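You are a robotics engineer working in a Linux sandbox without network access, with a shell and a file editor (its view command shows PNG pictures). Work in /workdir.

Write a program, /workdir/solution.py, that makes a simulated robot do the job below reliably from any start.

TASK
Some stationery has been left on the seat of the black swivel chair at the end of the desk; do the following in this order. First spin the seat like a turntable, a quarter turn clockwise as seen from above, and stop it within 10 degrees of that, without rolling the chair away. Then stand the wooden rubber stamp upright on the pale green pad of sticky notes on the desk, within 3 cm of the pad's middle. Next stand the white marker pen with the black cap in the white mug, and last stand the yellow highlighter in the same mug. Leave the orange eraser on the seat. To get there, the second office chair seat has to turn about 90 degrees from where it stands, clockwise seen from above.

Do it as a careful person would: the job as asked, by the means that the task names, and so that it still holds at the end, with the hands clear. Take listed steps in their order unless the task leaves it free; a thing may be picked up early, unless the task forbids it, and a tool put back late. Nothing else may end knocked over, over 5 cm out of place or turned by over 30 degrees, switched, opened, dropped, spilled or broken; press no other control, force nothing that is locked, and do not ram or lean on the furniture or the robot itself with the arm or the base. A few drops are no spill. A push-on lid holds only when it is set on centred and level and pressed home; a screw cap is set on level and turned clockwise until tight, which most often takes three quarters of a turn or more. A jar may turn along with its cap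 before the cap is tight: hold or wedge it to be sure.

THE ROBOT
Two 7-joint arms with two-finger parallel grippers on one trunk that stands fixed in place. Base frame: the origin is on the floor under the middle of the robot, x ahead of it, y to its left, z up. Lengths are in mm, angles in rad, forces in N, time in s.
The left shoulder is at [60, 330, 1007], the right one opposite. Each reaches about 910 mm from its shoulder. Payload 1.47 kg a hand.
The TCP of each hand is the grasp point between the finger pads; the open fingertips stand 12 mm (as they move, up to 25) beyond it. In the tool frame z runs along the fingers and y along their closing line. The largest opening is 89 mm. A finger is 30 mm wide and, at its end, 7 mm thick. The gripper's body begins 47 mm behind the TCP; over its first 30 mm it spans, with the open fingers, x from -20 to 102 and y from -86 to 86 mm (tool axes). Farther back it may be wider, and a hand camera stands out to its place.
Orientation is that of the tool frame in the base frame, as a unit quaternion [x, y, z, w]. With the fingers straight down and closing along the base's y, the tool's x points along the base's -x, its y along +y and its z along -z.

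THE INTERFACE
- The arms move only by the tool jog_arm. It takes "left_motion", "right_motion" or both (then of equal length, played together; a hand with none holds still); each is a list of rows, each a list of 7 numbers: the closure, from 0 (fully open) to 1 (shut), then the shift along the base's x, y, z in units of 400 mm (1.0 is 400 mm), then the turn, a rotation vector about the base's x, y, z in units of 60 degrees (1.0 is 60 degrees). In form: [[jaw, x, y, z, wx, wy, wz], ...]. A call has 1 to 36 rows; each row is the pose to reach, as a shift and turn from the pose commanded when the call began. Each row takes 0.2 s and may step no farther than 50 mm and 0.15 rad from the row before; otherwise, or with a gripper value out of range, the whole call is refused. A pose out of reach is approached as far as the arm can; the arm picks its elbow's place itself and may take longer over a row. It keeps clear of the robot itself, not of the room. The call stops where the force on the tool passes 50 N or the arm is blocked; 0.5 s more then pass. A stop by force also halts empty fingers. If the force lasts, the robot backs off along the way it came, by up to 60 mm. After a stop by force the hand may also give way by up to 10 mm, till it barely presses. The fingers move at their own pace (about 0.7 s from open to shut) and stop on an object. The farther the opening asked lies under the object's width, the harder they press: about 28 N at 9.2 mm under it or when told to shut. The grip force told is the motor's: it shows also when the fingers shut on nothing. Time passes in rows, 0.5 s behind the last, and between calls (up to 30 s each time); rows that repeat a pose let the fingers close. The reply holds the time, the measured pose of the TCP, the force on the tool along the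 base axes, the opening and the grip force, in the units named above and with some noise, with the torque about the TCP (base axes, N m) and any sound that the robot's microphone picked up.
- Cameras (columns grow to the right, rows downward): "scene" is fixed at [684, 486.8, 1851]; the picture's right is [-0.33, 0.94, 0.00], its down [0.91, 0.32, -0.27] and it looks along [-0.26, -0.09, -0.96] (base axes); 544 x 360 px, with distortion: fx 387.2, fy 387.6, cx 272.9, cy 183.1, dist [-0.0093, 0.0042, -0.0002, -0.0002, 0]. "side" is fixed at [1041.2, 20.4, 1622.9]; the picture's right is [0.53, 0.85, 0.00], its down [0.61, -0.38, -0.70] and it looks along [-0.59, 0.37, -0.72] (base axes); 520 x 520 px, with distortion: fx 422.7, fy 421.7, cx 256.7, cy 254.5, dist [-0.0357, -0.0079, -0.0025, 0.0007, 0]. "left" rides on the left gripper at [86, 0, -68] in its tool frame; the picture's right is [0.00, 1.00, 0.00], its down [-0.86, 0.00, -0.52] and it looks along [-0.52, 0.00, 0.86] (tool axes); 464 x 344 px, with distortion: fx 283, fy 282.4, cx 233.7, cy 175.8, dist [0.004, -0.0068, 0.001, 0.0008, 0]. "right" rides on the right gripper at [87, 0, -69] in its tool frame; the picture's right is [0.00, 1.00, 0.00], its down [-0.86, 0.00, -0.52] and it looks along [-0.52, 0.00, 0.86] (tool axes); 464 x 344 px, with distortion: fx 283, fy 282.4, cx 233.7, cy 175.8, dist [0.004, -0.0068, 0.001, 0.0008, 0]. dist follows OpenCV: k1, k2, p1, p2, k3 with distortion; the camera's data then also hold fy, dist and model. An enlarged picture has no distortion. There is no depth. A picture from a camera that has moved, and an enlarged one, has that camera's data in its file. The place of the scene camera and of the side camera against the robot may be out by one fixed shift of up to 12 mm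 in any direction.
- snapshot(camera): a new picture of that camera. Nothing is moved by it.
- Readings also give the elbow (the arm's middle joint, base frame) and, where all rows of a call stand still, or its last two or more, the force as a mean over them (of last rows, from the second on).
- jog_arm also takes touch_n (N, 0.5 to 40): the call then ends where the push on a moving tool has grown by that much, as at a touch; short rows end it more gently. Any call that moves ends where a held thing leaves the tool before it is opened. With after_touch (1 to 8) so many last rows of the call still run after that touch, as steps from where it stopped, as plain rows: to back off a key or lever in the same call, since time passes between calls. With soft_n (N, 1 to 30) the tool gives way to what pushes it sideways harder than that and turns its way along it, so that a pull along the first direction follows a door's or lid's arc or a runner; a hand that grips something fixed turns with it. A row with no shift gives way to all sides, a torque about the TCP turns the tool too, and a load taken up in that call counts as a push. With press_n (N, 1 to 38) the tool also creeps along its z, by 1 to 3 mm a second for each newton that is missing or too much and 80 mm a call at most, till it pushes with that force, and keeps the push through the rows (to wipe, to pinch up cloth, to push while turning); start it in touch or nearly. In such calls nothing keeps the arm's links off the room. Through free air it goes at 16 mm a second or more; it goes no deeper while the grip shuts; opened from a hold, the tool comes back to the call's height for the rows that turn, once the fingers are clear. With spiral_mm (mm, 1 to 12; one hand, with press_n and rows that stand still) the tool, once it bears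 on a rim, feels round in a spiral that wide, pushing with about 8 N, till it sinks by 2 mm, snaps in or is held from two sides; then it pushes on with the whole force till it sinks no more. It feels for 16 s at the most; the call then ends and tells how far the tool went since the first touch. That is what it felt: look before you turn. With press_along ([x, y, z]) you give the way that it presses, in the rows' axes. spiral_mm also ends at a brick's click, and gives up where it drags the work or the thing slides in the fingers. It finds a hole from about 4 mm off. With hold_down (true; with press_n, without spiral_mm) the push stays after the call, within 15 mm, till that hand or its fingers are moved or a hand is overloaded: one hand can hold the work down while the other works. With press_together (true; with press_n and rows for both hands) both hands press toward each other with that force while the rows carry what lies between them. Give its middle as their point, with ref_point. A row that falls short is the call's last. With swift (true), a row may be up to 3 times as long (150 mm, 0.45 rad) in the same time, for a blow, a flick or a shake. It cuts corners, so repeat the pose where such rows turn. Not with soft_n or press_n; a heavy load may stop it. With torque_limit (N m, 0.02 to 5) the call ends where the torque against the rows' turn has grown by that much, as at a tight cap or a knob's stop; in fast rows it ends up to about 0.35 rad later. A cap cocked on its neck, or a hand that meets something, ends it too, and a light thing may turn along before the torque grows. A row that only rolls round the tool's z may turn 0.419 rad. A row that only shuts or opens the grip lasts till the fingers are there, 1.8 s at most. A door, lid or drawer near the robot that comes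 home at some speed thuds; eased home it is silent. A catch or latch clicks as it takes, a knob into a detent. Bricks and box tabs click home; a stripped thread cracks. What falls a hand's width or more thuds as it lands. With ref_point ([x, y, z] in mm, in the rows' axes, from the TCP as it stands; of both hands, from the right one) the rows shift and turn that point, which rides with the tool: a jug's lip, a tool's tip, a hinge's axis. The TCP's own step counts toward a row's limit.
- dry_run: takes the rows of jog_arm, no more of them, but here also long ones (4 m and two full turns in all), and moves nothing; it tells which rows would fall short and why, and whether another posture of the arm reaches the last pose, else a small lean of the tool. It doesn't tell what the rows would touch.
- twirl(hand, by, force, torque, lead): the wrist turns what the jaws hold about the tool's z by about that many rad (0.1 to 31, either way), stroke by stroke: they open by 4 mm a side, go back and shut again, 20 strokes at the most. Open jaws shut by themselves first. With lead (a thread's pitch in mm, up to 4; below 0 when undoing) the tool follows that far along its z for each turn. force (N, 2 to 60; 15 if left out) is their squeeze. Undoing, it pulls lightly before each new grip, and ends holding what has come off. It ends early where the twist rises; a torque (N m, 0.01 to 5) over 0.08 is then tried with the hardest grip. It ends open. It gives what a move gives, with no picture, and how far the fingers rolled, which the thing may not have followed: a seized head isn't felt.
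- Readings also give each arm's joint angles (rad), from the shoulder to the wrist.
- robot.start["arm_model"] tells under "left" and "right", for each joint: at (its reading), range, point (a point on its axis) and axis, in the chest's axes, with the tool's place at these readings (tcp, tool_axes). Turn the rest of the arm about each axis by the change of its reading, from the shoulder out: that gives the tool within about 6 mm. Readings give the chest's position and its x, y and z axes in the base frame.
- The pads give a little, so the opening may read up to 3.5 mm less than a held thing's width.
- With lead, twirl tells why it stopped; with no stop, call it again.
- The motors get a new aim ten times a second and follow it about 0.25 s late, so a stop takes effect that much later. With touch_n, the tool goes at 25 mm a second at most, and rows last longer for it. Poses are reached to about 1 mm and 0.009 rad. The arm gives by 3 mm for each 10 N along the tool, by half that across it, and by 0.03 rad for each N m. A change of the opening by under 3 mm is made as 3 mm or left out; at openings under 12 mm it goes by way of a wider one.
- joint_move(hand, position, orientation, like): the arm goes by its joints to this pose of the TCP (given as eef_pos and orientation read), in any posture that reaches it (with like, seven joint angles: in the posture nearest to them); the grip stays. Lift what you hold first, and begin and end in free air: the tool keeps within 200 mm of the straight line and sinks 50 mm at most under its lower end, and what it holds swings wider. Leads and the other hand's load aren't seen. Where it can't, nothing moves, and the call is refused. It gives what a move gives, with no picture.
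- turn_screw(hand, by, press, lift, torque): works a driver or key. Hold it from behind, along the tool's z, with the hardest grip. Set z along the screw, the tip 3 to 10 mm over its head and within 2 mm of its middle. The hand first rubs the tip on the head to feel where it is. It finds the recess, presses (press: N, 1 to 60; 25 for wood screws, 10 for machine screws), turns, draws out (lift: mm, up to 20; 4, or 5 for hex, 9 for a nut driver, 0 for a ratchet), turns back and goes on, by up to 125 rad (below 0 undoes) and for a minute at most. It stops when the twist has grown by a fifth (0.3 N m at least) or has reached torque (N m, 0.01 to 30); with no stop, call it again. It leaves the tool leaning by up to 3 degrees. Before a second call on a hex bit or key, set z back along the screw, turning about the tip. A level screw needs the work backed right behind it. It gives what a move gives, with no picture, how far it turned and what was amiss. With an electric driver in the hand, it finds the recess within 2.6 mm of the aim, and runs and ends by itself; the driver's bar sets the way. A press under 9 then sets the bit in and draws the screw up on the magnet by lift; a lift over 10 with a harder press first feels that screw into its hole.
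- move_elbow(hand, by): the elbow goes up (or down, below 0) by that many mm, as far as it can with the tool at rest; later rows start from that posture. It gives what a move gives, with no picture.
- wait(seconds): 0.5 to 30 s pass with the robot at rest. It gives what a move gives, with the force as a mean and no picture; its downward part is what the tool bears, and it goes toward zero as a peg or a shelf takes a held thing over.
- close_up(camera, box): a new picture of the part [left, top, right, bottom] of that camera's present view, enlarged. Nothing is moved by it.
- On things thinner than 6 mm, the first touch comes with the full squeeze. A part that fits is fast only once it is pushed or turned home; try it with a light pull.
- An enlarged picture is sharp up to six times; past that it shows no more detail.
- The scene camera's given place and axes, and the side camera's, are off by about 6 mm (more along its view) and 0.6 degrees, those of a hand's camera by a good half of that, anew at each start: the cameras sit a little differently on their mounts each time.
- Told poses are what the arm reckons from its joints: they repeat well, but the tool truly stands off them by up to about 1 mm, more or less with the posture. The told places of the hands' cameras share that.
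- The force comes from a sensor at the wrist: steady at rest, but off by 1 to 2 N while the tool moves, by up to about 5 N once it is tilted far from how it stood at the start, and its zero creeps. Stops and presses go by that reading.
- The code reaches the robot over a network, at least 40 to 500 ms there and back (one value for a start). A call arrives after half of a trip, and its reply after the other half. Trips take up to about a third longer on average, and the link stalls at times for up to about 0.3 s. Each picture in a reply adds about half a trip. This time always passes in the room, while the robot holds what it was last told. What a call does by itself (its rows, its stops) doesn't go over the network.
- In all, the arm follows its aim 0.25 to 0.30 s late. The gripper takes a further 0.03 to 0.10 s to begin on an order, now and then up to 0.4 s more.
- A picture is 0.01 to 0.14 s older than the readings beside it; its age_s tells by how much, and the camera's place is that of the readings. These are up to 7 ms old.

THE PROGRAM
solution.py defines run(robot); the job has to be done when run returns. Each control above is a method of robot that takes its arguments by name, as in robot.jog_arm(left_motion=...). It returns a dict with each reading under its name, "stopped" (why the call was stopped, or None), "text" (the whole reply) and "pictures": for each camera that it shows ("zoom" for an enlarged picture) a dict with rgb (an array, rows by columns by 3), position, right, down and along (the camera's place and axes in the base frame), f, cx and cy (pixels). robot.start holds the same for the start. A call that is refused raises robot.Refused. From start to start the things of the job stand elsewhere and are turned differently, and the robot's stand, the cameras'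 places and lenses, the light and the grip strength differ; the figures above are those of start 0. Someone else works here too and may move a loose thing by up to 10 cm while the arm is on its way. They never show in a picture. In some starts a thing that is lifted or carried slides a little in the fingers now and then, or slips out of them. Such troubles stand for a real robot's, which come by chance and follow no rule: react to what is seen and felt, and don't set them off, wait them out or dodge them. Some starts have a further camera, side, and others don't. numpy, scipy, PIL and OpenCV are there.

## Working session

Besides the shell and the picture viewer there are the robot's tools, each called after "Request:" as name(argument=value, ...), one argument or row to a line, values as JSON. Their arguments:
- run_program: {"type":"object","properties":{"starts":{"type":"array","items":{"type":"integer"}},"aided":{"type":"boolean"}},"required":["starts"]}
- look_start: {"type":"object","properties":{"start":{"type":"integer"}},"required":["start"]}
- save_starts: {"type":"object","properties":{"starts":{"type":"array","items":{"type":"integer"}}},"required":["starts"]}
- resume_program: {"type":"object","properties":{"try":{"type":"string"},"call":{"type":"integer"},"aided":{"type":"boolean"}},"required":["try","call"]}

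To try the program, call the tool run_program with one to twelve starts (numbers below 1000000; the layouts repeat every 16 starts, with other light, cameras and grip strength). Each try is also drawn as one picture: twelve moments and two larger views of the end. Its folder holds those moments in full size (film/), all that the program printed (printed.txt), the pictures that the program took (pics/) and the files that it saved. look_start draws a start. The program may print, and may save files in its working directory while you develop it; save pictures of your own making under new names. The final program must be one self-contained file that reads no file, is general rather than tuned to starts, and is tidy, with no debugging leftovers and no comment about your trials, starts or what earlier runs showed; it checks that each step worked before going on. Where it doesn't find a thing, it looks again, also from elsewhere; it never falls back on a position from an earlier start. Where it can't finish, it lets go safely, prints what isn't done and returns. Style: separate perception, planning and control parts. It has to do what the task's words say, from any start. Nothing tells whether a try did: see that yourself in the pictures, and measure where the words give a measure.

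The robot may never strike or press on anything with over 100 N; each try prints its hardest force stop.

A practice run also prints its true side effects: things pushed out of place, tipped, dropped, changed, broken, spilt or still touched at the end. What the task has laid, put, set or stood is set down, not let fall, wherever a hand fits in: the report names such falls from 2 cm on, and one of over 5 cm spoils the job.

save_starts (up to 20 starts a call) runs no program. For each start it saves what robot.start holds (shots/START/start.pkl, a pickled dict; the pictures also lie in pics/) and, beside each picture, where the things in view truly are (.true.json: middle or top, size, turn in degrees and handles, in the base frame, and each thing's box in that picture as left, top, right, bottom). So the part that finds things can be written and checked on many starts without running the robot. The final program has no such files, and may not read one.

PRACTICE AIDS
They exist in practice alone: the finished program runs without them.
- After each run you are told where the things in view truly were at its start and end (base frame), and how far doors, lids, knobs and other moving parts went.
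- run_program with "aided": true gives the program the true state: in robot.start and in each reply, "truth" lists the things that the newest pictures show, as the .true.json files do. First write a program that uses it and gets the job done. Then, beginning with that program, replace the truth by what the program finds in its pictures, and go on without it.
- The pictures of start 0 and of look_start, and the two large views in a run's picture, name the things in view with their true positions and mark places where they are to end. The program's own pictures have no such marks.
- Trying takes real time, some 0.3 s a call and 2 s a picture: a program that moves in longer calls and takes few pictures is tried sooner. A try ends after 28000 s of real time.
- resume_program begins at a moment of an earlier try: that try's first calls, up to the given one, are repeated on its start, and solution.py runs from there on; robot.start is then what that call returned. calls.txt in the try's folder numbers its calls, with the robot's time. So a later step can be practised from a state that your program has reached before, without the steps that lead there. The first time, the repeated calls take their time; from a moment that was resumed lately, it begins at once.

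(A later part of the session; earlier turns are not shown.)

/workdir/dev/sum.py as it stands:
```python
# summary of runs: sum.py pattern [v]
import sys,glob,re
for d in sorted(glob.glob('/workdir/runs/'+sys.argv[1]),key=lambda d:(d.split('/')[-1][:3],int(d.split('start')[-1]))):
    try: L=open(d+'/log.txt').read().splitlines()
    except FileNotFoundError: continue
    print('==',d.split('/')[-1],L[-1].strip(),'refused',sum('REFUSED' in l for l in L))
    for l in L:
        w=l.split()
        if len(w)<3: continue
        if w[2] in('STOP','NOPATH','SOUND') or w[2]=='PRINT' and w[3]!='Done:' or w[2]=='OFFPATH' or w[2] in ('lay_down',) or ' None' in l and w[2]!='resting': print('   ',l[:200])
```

View /tmp/a.png

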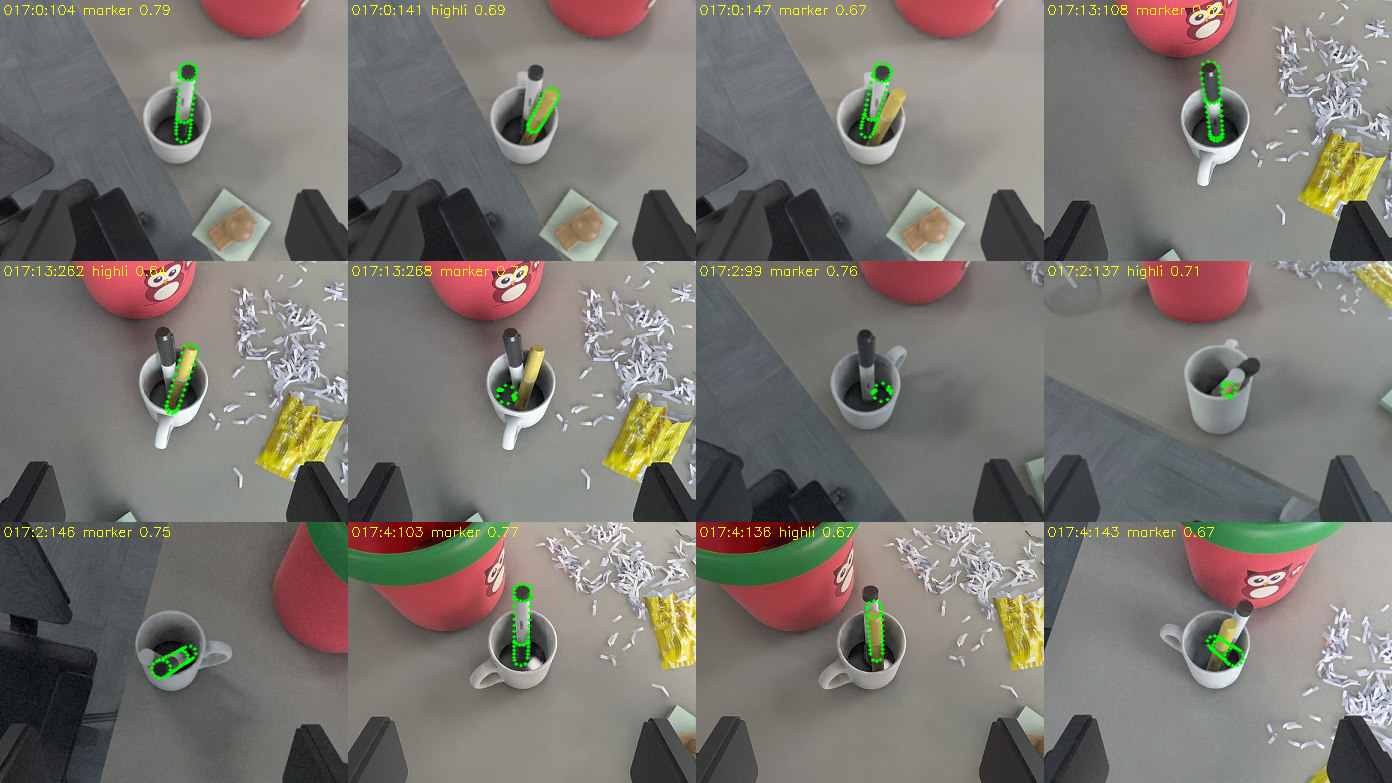

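Request:
run_program(
  starts=[1,3,5,6,7,8,9,10,11,12,14,15],
  aided=true,
)

```text
start 1: the program ran to its end; ended at 321 s after 152 calls; force stops 0; side effects: none; picture: runs/018_start1/film.png
truly, at the start (base frame, mm): second office chair seat middle [500.0, 550.0, 591.0], turned to 90.0 degrees (shut 0.0, open 90.0); rubber stamp middle [386.0, 480.0, 505.0], turned -90.0 degrees; sticky notes middle [347.0, -170.0, 755.0], turned 64.0 degrees; marker pen middle [445.0, 613.0, 475.0], turned 25.0 degrees; mug middle [576.0, -173.0, 797.0], turned -143.0 degrees; highlighter middle [677.0, 369.0, 474.0], turned -46.0 degrees
truly, at the end (base frame, mm): second office chair seat middle [600.0, 448.0, 591.0], turned to -0.9 degrees (shut 0.0, open 90.0); rubber stamp middle [346.0, -173.0, 799.0], turned 109.0 degrees; sticky notes middle [347.0, -170.0, 755.0], turned 64.0 degrees; marker pen middle [600.0, -179.0, 824.0], turned 102.0 degrees; mug middle [576.0, -173.0, 797.0], turned -143.0 degrees; highlighter middle [596.0, -156.0, 813.0], turned 175.0 degrees
truly, parts that move: second office chair seat turns from 0 (shut) to 90 (open) degrees: 90 at the start, -1 to 90 on the way, -0.9 at the end
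Done: the seat is turned, the stamp stands on the pad and both pens stand in the mug.

start 3: the program ran to its end; ended at 40 s after 21 calls; force stops 0; side effects: none; picture: runs/018_start3/film.png
truly, at the start (base frame, mm): second office chair seat middle [500.0, 550.0, 591.0], turned to 90.0 degrees (shut 0.0, open 90.0); rubber stamp middle [535.0, 432.0, 505.0], turned -90.0 degrees; sticky notes middle [315.0, 19.0, 755.0], turned 73.0 degrees; marker pen middle [415.0, 391.0, 475.0], turned -121.0 degrees; mug middle [429.0, -157.0, 797.0], turned -106.0 degrees; highlighter middle [303.0, 397.0, 474.0], turned 121.0 degrees
truly, at the end (base frame, mm): second office chair seat middle [500.0, 550.0, 591.0], turned to 90.0 degrees (shut 0.0, open 90.0); rubber stamp middle [535.0, 432.0, 505.0], turned -90.0 degrees; sticky notes middle [315.0, 19.0, 755.0], turned 73.0 degrees; marker pen middle [415.0, 391.0, 475.0], turned -121.0 degrees; mug middle [429.0, -157.0, 797.0], turned -106.0 degrees; highlighter middle [303.0, 397.0, 474.0], turned 121.0 degrees
truly, parts that move: second office chair seat turns from 0 (shut) to 90 (open) degrees: 90 at the start, 90 to 90 on the way, 90 at the end
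Stopped, as the desk with the pad and the mug was not found. Not done: seat, rubber stamp, marker pen, highlighter.

start 5: the program ran to its end; ended at 433 s after 230 calls; force stops 1, the hardest at 50 N; side effects: none; picture: runs/018_start5/film.png
truly, at the start (base frame, mm): second office chair seat middle [500.0, 550.0, 591.0], turned to 90.0 degrees (shut 0.0, open 90.0); rubber stamp middle [668.0, 436.0, 505.0], turned -90.0 degrees; sticky notes middle [389.0, -74.0, 755.0], turned -6.0 degrees; marker pen middle [384.0, 581.0, 475.0], turned -25.0 degrees; mug middle [569.0, -73.0, 797.0], turned -67.0 degrees; highlighter middle [622.0, 375.0, 474.0], turned -88.0 degrees
truly, at the end (base frame, mm): second office chair seat middle [601.0, 449.0, 591.0], turned to -0.2 degrees (shut 0.0, open 90.0); rubber stamp middle [387.0, -69.0, 799.0], turned -89.0 degrees; sticky notes middle [389.0, -74.0, 755.0], turned -6.0 degrees; marker pen middle [570.0, -77.0, 824.0], turned -55.0 degrees; mug middle [569.0, -73.0, 797.0], turned -67.0 degrees; highlighter middle [426.0, 328.0, 474.0], turned -178.0 degrees
truly, parts that move: second office chair seat turns from 0 (shut) to 90 (open) degrees: 90 at the start, -0.2 to 90.1 on the way, -0.2 at the end
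Trying again: the left arm was stopped: stopped in row 1 (left hand): the force on the tool passed its limit at 50 N (the readings are from after the stop); the commanded pose is now the measured one
Trying again: the highlighter has been moved
Trying again: the highlighter has been moved
Trying again: the highlighter has been moved
Trying again: the highlighter has been moved
Trying again: the highlighter has been moved
Trying again: the highlighter has been moved
Trying again: the highlighter has been moved
Trying again: the highlighter has been moved
Stopped, as moving the highlighter failed 8 times. Not done: highlighter.

start 6: the program ran to its end; ended at 335 s after 192 calls; force stops 0; side effects: none; picture: runs/018_start6/film.png
truly, at the start (base frame, mm): second office chair seat middle [500.0, 550.0, 591.0], turned to 90.0 degrees (shut 0.0, open 90.0); rubber stamp middle [698.0, 457.0, 505.0], turned -90.0 degrees; sticky notes middle [389.0, -201.0, 755.0], turned -176.0 degrees; marker pen middle [535.0, 342.0, 475.0], turned 99.0 degrees; mug middle [582.0, -105.0, 797.0], turned 119.0 degrees; highlighter middle [649.0, 269.0, 474.0], turned 63.0 degrees
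truly, at the end (base frame, mm): second office chair seat middle [600.0, 451.0, 591.0], turned to 0.4 degrees (shut 0.0, open 90.0); rubber stamp middle [391.0, -198.0, 799.0], turned -129.0 degrees; sticky notes middle [389.0, -201.0, 755.0], turned -176.0 degrees; marker pen middle [606.0, -135.0, 824.0], turned -34.0 degrees; mug middle [582.0, -105.0, 797.0], turned 119.0 degrees; highlighter middle [610.0, -112.0, 817.0], turned -43.0 degrees
truly, parts that move: second office chair seat turns from 0 (shut) to 90 (open) degrees: 90 at the start, 0.4 to 90 on the way, 0.4 at the end
Done: the seat is turned, the stamp stands on the pad and both pens stand in the mug.

start 7: the program ran to its end; ended at 387 s after 238 calls; force stops 0; side effects: none; picture: runs/018_start7/film.png
truly, at the start (base frame, mm): second office chair seat middle [500.0, 550.0, 591.0], turned to 90.0 degrees (shut 0.0, open 90.0); rubber stamp middle [554.0, 315.0, 505.0], turned -90.0 degrees; sticky notes middle [360.0, -171.0, 755.0], turned 179.0 degrees; marker pen middle [385.0, 342.0, 475.0], turned 97.0 degrees; mug middle [482.0, 25.0, 797.0], turned 19.0 degrees; highlighter middle [620.0, 498.0, 474.0], turned 48.0 degrees
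truly, at the end (base frame, mm): second office chair seat middle [600.0, 448.0, 591.0], turned to -0.8 degrees (shut 0.0, open 90.0); rubber stamp middle [357.0, -178.0, 799.0], turned 38.0 degrees; sticky notes middle [360.0, -171.0, 755.0], turned 179.0 degrees; marker pen middle [475.0, 1.0, 824.0], turned -57.0 degrees; mug middle [482.0, 25.0, 797.0], turned 19.0 degrees; highlighter middle [457.0, 2.0, 817.0], turned 113.0 degrees
truly, parts that move: second office chair seat turns from 0 (shut) to 90 (open) degrees: 90 at the start, -0.8 to 90.1 on the way, -0.8 at the end
Done: the seat is turned, the stamp stands on the pad and both pens stand in the mug.

start 8: the program ran to its end; ended at 269 s after 163 calls; force stops 0; side effects: none; picture: runs/018_start8/film.png
truly, at the start (base frame, mm): second office chair seat middle [500.0, 550.0, 591.0], turned to 90.0 degrees (shut 0.0, open 90.0); rubber stamp middle [461.0, 361.0, 505.0], turned -90.0 degrees; sticky notes middle [424.0, -174.0, 755.0], turned -67.0 degrees; marker pen middle [369.0, 607.0, 475.0], turned 153.0 degrees; mug middle [575.0, -40.0, 797.0], turned -44.0 degrees; highlighter middle [368.0, 445.0, 474.0], turned -124.0 degrees
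truly, at the end (base frame, mm): second office chair seat middle [600.0, 450.0, 591.0], turned to -0.1 degrees (shut 0.0, open 90.0); rubber stamp middle [422.0, -178.0, 799.0], turned -126.0 degrees; sticky notes middle [424.0, -174.0, 755.0], turned -67.0 degrees; marker pen middle [579.0, -39.0, 824.0], turned 165.0 degrees; mug middle [575.0, -40.0, 797.0], turned -44.0 degrees; highlighter middle [556.0, -37.0, 814.0], turned 105.0 degrees
truly, parts that move: second office chair seat turns from 0 (shut) to 90 (open) degrees: 90 at the start, -0.1 to 90 on the way, -0.1 at the end
Done: the seat is turned, the stamp stands on the pad and both pens stand in the mug.

start 9: the program ran to its end; ended at 285 s after 156 calls; force stops 0; side effects: eraser was pushed out of place; picture: runs/018_start9/film.png
truly, at the start (base frame, mm): second office chair seat middle [500.0, 550.0, 591.0], turned to 90.0 degrees (shut 0.0, open 90.0); rubber stamp middle [695.0, 552.0, 505.0], turned -90.0 degrees; sticky notes middle [551.0, -36.0, 755.0], turned -16.0 degrees; marker pen middle [363.0, 365.0, 475.0], turned -79.0 degrees; mug middle [427.0, -204.0, 797.0], turned -138.0 degrees; highlighter middle [431.0, 503.0, 474.0], turned -53.0 degrees
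truly, at the end (base frame, mm): second office chair seat middle [600.0, 449.0, 591.0], turned to -0.3 degrees (shut 0.0, open 90.0); rubber stamp middle [547.0, -37.0, 799.0], turned -168.0 degrees; sticky notes middle [551.0, -36.0, 755.0], turned -16.0 degrees; marker pen middle [445.0, -212.0, 824.0], turned -64.0 degrees; mug middle [427.0, -204.0, 797.0], turned -138.0 degrees; highlighter middle [433.0, -196.0, 812.0], turned 79.0 degrees
truly, parts that move: second office chair seat turns from 0 (shut) to 90 (open) degrees: 90 at the start, -0.3 to 90 on the way, -0.3 at the end
Done: the seat is turned, the stamp stands on the pad and both pens stand in the mug.

start 10: the program ran to its end; ended at 371 s after 218 calls; force stops 0; side effects: none; picture: runs/018_start10/film.png
truly, at the start (base frame, mm): second office chair seat middle [500.0, 550.0, 591.0], turned to 90.0 degrees (shut 0.0, open 90.0); rubber stamp middle [379.0, 425.0, 505.0], turned -90.0 degrees; sticky notes middle [337.0, -120.0, 755.0], turned 126.0 degrees; marker pen middle [475.0, 411.0, 475.0], turned -40.0 degrees; mug middle [509.0, -107.0, 797.0], turned 98.0 degrees; highlighter middle [683.0, 357.0, 474.0], turned -63.0 degrees
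truly, at the end (base frame, mm): second office chair seat middle [600.0, 448.0, 591.0], turned to -0.9 degrees (shut 0.0, open 90.0); rubber stamp middle [337.0, -123.0, 799.0], turned 71.0 degrees; sticky notes middle [337.0, -120.0, 755.0], turned 126.0 degrees; marker pen middle [520.0, -144.0, 824.0], turned -33.0 degrees; mug middle [509.0, -107.0, 797.0], turned 98.0 degrees; highlighter middle [502.0, -138.0, 815.0], turned 109.0 degrees
truly, parts that move: second office chair seat turns from 0 (shut) to 90 (open) degrees: 90 at the start, -0.9 to 90.1 on the way, -0.9 at the end
Trying again: the highlighter has been moved
Done: the seat is turned, the stamp stands on the pad and both pens stand in the mug.

start 11: the program ran to its end; ended at 275 s after 153 calls; force stops 0; side effects: none; picture: runs/018_start11/film.png
truly, at the start (base frame, mm): second office chair seat middle [500.0, 500.0, 591.0], turned to 90.0 degrees (shut 0.0, open 90.0); rubber stamp middle [473.0, 234.0, 505.0], turned -90.0 degrees; sticky notes middle [486.0, -230.0, 755.0], turned -175.0 degrees; marker pen middle [410.0, 306.0, 475.0], turned 84.0 degrees; mug middle [670.0, -65.0, 797.0], turned 22.0 degrees; highlighter middle [329.0, 344.0, 474.0], turned -126.0 degrees
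truly, at the end (base frame, mm): second office chair seat middle [601.0, 403.0, 591.0], turned to 1.8 degrees (shut 0.0, open 90.0); rubber stamp middle [485.0, -232.0, 799.0], turned -125.0 degrees; sticky notes middle [486.0, -230.0, 755.0], turned -175.0 degrees; marker pen middle [664.0, -90.0, 824.0], turned -30.0 degrees; mug middle [670.0, -65.0, 797.0], turned 22.0 degrees; highlighter middle [647.0, -82.0, 814.0], turned 100.0 degrees
truly, parts that move: second office chair seat turns from 0 (shut) to 90 (open) degrees: 90 at the start, 1.6 to 91.1 on the way, 1.8 at the end
Done: the seat is turned, the stamp stands on the pad and both pens stand in the mug.

start 12: the program ran to its end; ended at 275 s after 155 calls; force stops 0; side effects: none; picture: runs/018_start12/film.png
truly, at the start (base frame, mm): second office chair seat middle [500.0, 550.0, 591.0], turned to 90.0 degrees (shut 0.0, open 90.0); rubber stamp middle [559.0, 291.0, 505.0], turned -90.0 degrees; sticky notes middle [350.0, -227.0, 755.0], turned 71.0 degrees; marker pen middle [337.0, 471.0, 475.0], turned 98.0 degrees; mug middle [550.0, -148.0, 797.0], turned -109.0 degrees; highlighter middle [676.0, 335.0, 474.0], turned 91.0 degrees
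truly, at the end (base frame, mm): second office chair seat middle [600.0, 448.0, 591.0], turned to -0.8 degrees (shut 0.0, open 90.0); rubber stamp middle [345.0, -229.0, 799.0], turned -137.0 degrees; sticky notes middle [350.0, -227.0, 755.0], turned 71.0 degrees; marker pen middle [572.0, -144.0, 824.0], turned 139.0 degrees; mug middle [550.0, -148.0, 797.0], turned -109.0 degrees; highlighter middle [552.0, -138.0, 812.0], turned 109.0 degrees
truly, parts that move: second office chair seat turns from 0 (shut) to 90 (open) degrees: 90 at the start, -0.8 to 90 on the way, -0.8 at the end
Done: the seat is turned, the stamp stands on the pad and both pens stand in the mug.

start 14: the program ran to its end; ended at 295 s after 154 calls; force stops 0; side effects: none; picture: runs/018_start14/film.png
truly, at the start (base frame, mm): second office chair seat middle [600.0, 350.0, 591.0], turned to 90.0 degrees (shut 0.0, open 90.0); rubber stamp middle [643.0, 325.0, 505.0], turned -90.0 degrees; sticky notes middle [457.0, -397.0, 755.0], turned -10.0 degrees; marker pen middle [508.0, 63.0, 475.0], turned 40.0 degrees; mug middle [496.0, -280.0, 797.0], turned 13.0 degrees; highlighter middle [786.0, 102.0, 474.0], turned 5.0 degrees
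truly, at the end (base frame, mm): second office chair seat middle [700.0, 252.0, 591.0], turned to 1.1 degrees (shut 0.0, open 90.0); rubber stamp middle [457.0, -397.0, 799.0], turned 159.0 degrees; sticky notes middle [457.0, -397.0, 755.0], turned -10.0 degrees; marker pen middle [487.0, -304.0, 824.0], turned -58.0 degrees; mug middle [496.0, -280.0, 797.0], turned 13.0 degrees; highlighter middle [471.0, -294.0, 815.0], turned 89.0 degrees
truly, parts that move: second office chair seat turns from 0 (shut) to 90 (open) degrees: 90 at the start, 0.9 to 90.2 on the way, 1.1 at the end
Done: the seat is turned, the stamp stands on the pad and both pens stand in the mug.

start 15: the program ran to its end; ended at 344 s after 200 calls; force stops 0; side effects: none; picture: runs/018_start15/film.png
truly, at the start (base frame, mm): second office chair seat middle [500.0, 550.0, 591.0], turned to 90.0 degrees (shut 0.0, open 90.0); rubber stamp middle [620.0, 450.0, 505.0], turned -90.0 degrees; sticky notes middle [329.0, 1.0, 755.0], turned 101.0 degrees; marker pen middle [392.0, 503.0, 475.0], turned -45.0 degrees; mug middle [583.0, -166.0, 797.0], turned -68.0 degrees; highlighter middle [563.0, 307.0, 474.0], turned 116.0 degrees
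truly, at the end (base frame, mm): second office chair seat middle [600.0, 450.0, 591.0], turned to 0.3 degrees (shut 0.0, open 90.0); rubber stamp middle [331.0, 3.0, 799.0], turned -103.0 degrees; sticky notes middle [329.0, 1.0, 755.0], turned 101.0 degrees; marker pen middle [589.0, -165.0, 824.0], turned -28.0 degrees; mug middle [583.0, -166.0, 797.0], turned -68.0 degrees; highlighter middle [593.0, -146.0, 818.0], turned 122.0 degrees
truly, parts that move: second office chair seat turns from 0 (shut) to 90 (open) degrees: 90 at the start, 0.3 to 90.1 on the way, 0.3 at the end
Trying again: the highlighter has been moved
Done: the seat is turned, the stamp stands on the pad and both pens stand in the mug.
```

```bash
cd /workdir; python3 dev/sum.py '018*'
```

```text
== 018_start1 151  321s cpu 38 refused 1
== 018_start3 21   40s cpu 7 refused 0
      5   12s    place rubber stamp 0.37 None
      5   12s    place marker pen 0.34 None
      8   17s    place rubber stamp 0.58 None
     11   21s    place rubber stamp 0.29 None
     14   26s    place rubber stamp 0.29 None
     17   32s    place rubber stamp 0.32 None
     19   35s    place rubber stamp 0.40 None
     19   35s PRINT Stopped, as the desk with the pad and the mug was not found. Not done: seat, rubber stamp, marker pen, highlighter.
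== 018_start5 230  433s cpu 71 refused 0
     13   32s STOP jog_arm stopped in row 1 (left hand): the force on the tool passed its limit at 50 N (the readings are from after the stop); the commanded pose is now the measured one
     15   35s PRINT Trying again: the left arm was stopped: stopped in row 1 (left hand): the force on the tool passed its limit at 50 N (the readings are from after the stop); the commanded pose is now t
    129  245s PRINT Trying again: the highlighter has been moved
    143  271s PRINT Trying again: the highlighter has been moved
    157  297s PRINT Trying again: the highlighter has been moved
    171  323s PRINT Trying again: the highlighter has been moved
    185  349s PRINT Trying again: the highlighter has been moved
    199  374s PRINT Trying again: the highlighter has been moved
    213  400s PRINT Trying again: the highlighter has been moved
    227  426s PRINT Trying again: the highlighter has been moved
    227  426s PRINT Stopped, as moving the highlighter failed 8 times. Not done: highlighter.
== 018_start6 192  335s cpu 50 refused 0
    115  205s lay_down left
== 018_start7 238  387s cpu 49 refused 0
    101  156s lay_down left
== 018_start8 162  269s cpu 38 refused 1
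== 018_start9 156  285s cpu 37 refused 0
== 018_start10 206  371s cpu 56 refused 12
    116  210s lay_down left
    153  277s PRINT Trying again: the highlighter has been moved
== 018_start11 153  275s cpu 37 refused 0
== 018_start12 154  275s cpu 38 refused 1
== 018_start14 154  295s cpu 39 refused 0
== 018_start15 200  344s cpu 56 refused 0
    125  213s lay_down left
    149  258s PRINT Trying again: the highlighter has been moved
```

```bash
cd /workdir; head -24 runs/018_start5/log.txt | cut -c1-200; head -16 runs/018_start5/calls.txt; python3 dev/recs.py 018_start3 place/rubber all 1 3
```

```text
  0    0s    chair  0.41 [3.4 4.4] -0.4deg
  0    0s    desk  0.70 [0.3 3.8] -0.1deg
  1    5s   at left [ 330.  560. 1247.] cost 0.0
  2    6s   at right [ 360. -162. 1237.] cost 5.7
  3    6s    desk  0.83 [-6.2  4.8] -0.0deg
  3    6s    bin  0.33 [6.9 3.8]
  3    6s    place rubber stamp 0.83 [-0.8  3.2]
  3    6s    place marker pen 0.74 [0.3 2.5]
  5   11s   at right [ 330. -560. 1247.] cost 0.1
  7   14s   at left [ 340.  409. 1205.] cost 5.3
  8   14s    chair  0.44 [3.8 2.6] -0.3deg
  8   14s    chair  0.64 [ 9.1 -2.4] -0.2deg
  8   14s swivel -1.5707963267948966
 10   25s   at left [223. 532. 764.] cost 0.8
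 12   31s   feel False [0.6 0.  0.5] [0.  0.  0.4]
 13   32s STOP jog_arm stopped in row 1 (left hand): the force on the tool passed its limit at 50 N (the readings are from after the stop); the commanded pose is now the measured one
 15   35s PRINT Trying again: the left arm was stopped: stopped in row 1 (left hand): the force on the tool passed its limit at 50 N (the readings are from after the stop); the commanded pose is now t
 17   40s   at left [395. 461. 944.] cost 0.8
 18   40s    chair  0.59 [ 7.1 -4.6] -0.0deg
 18   40s swivel -1.5717808332924303
 20   46s   at left [224. 530. 764.] cost 0.8
 22   52s   feel False [ 0.5  0.5 -0.6] [0.  0.1 0.5]
 23   54s   grip 59.5 [-10.6   2.7   7.4]
 38   85s   at left [405. 378. 944.] cost 0.8
1 4.8 s joint_move
2 6.5 s joint_move
3 6.7 s snapshot
4 9.5 s joint_move
5 11.1 s joint_move
6 12.6 s joint_move
7 14.0 s joint_move
8 14.3 s snapshot
9 22.3 s joint_move
10 24.8 s joint_move
11 26.4 s jog_arm
12 30.6 s jog_arm
13 31.8 s jog_arm
14 33.2 s jog_arm
15 35.4 s jog_arm
16 37.3 s joint_move
```

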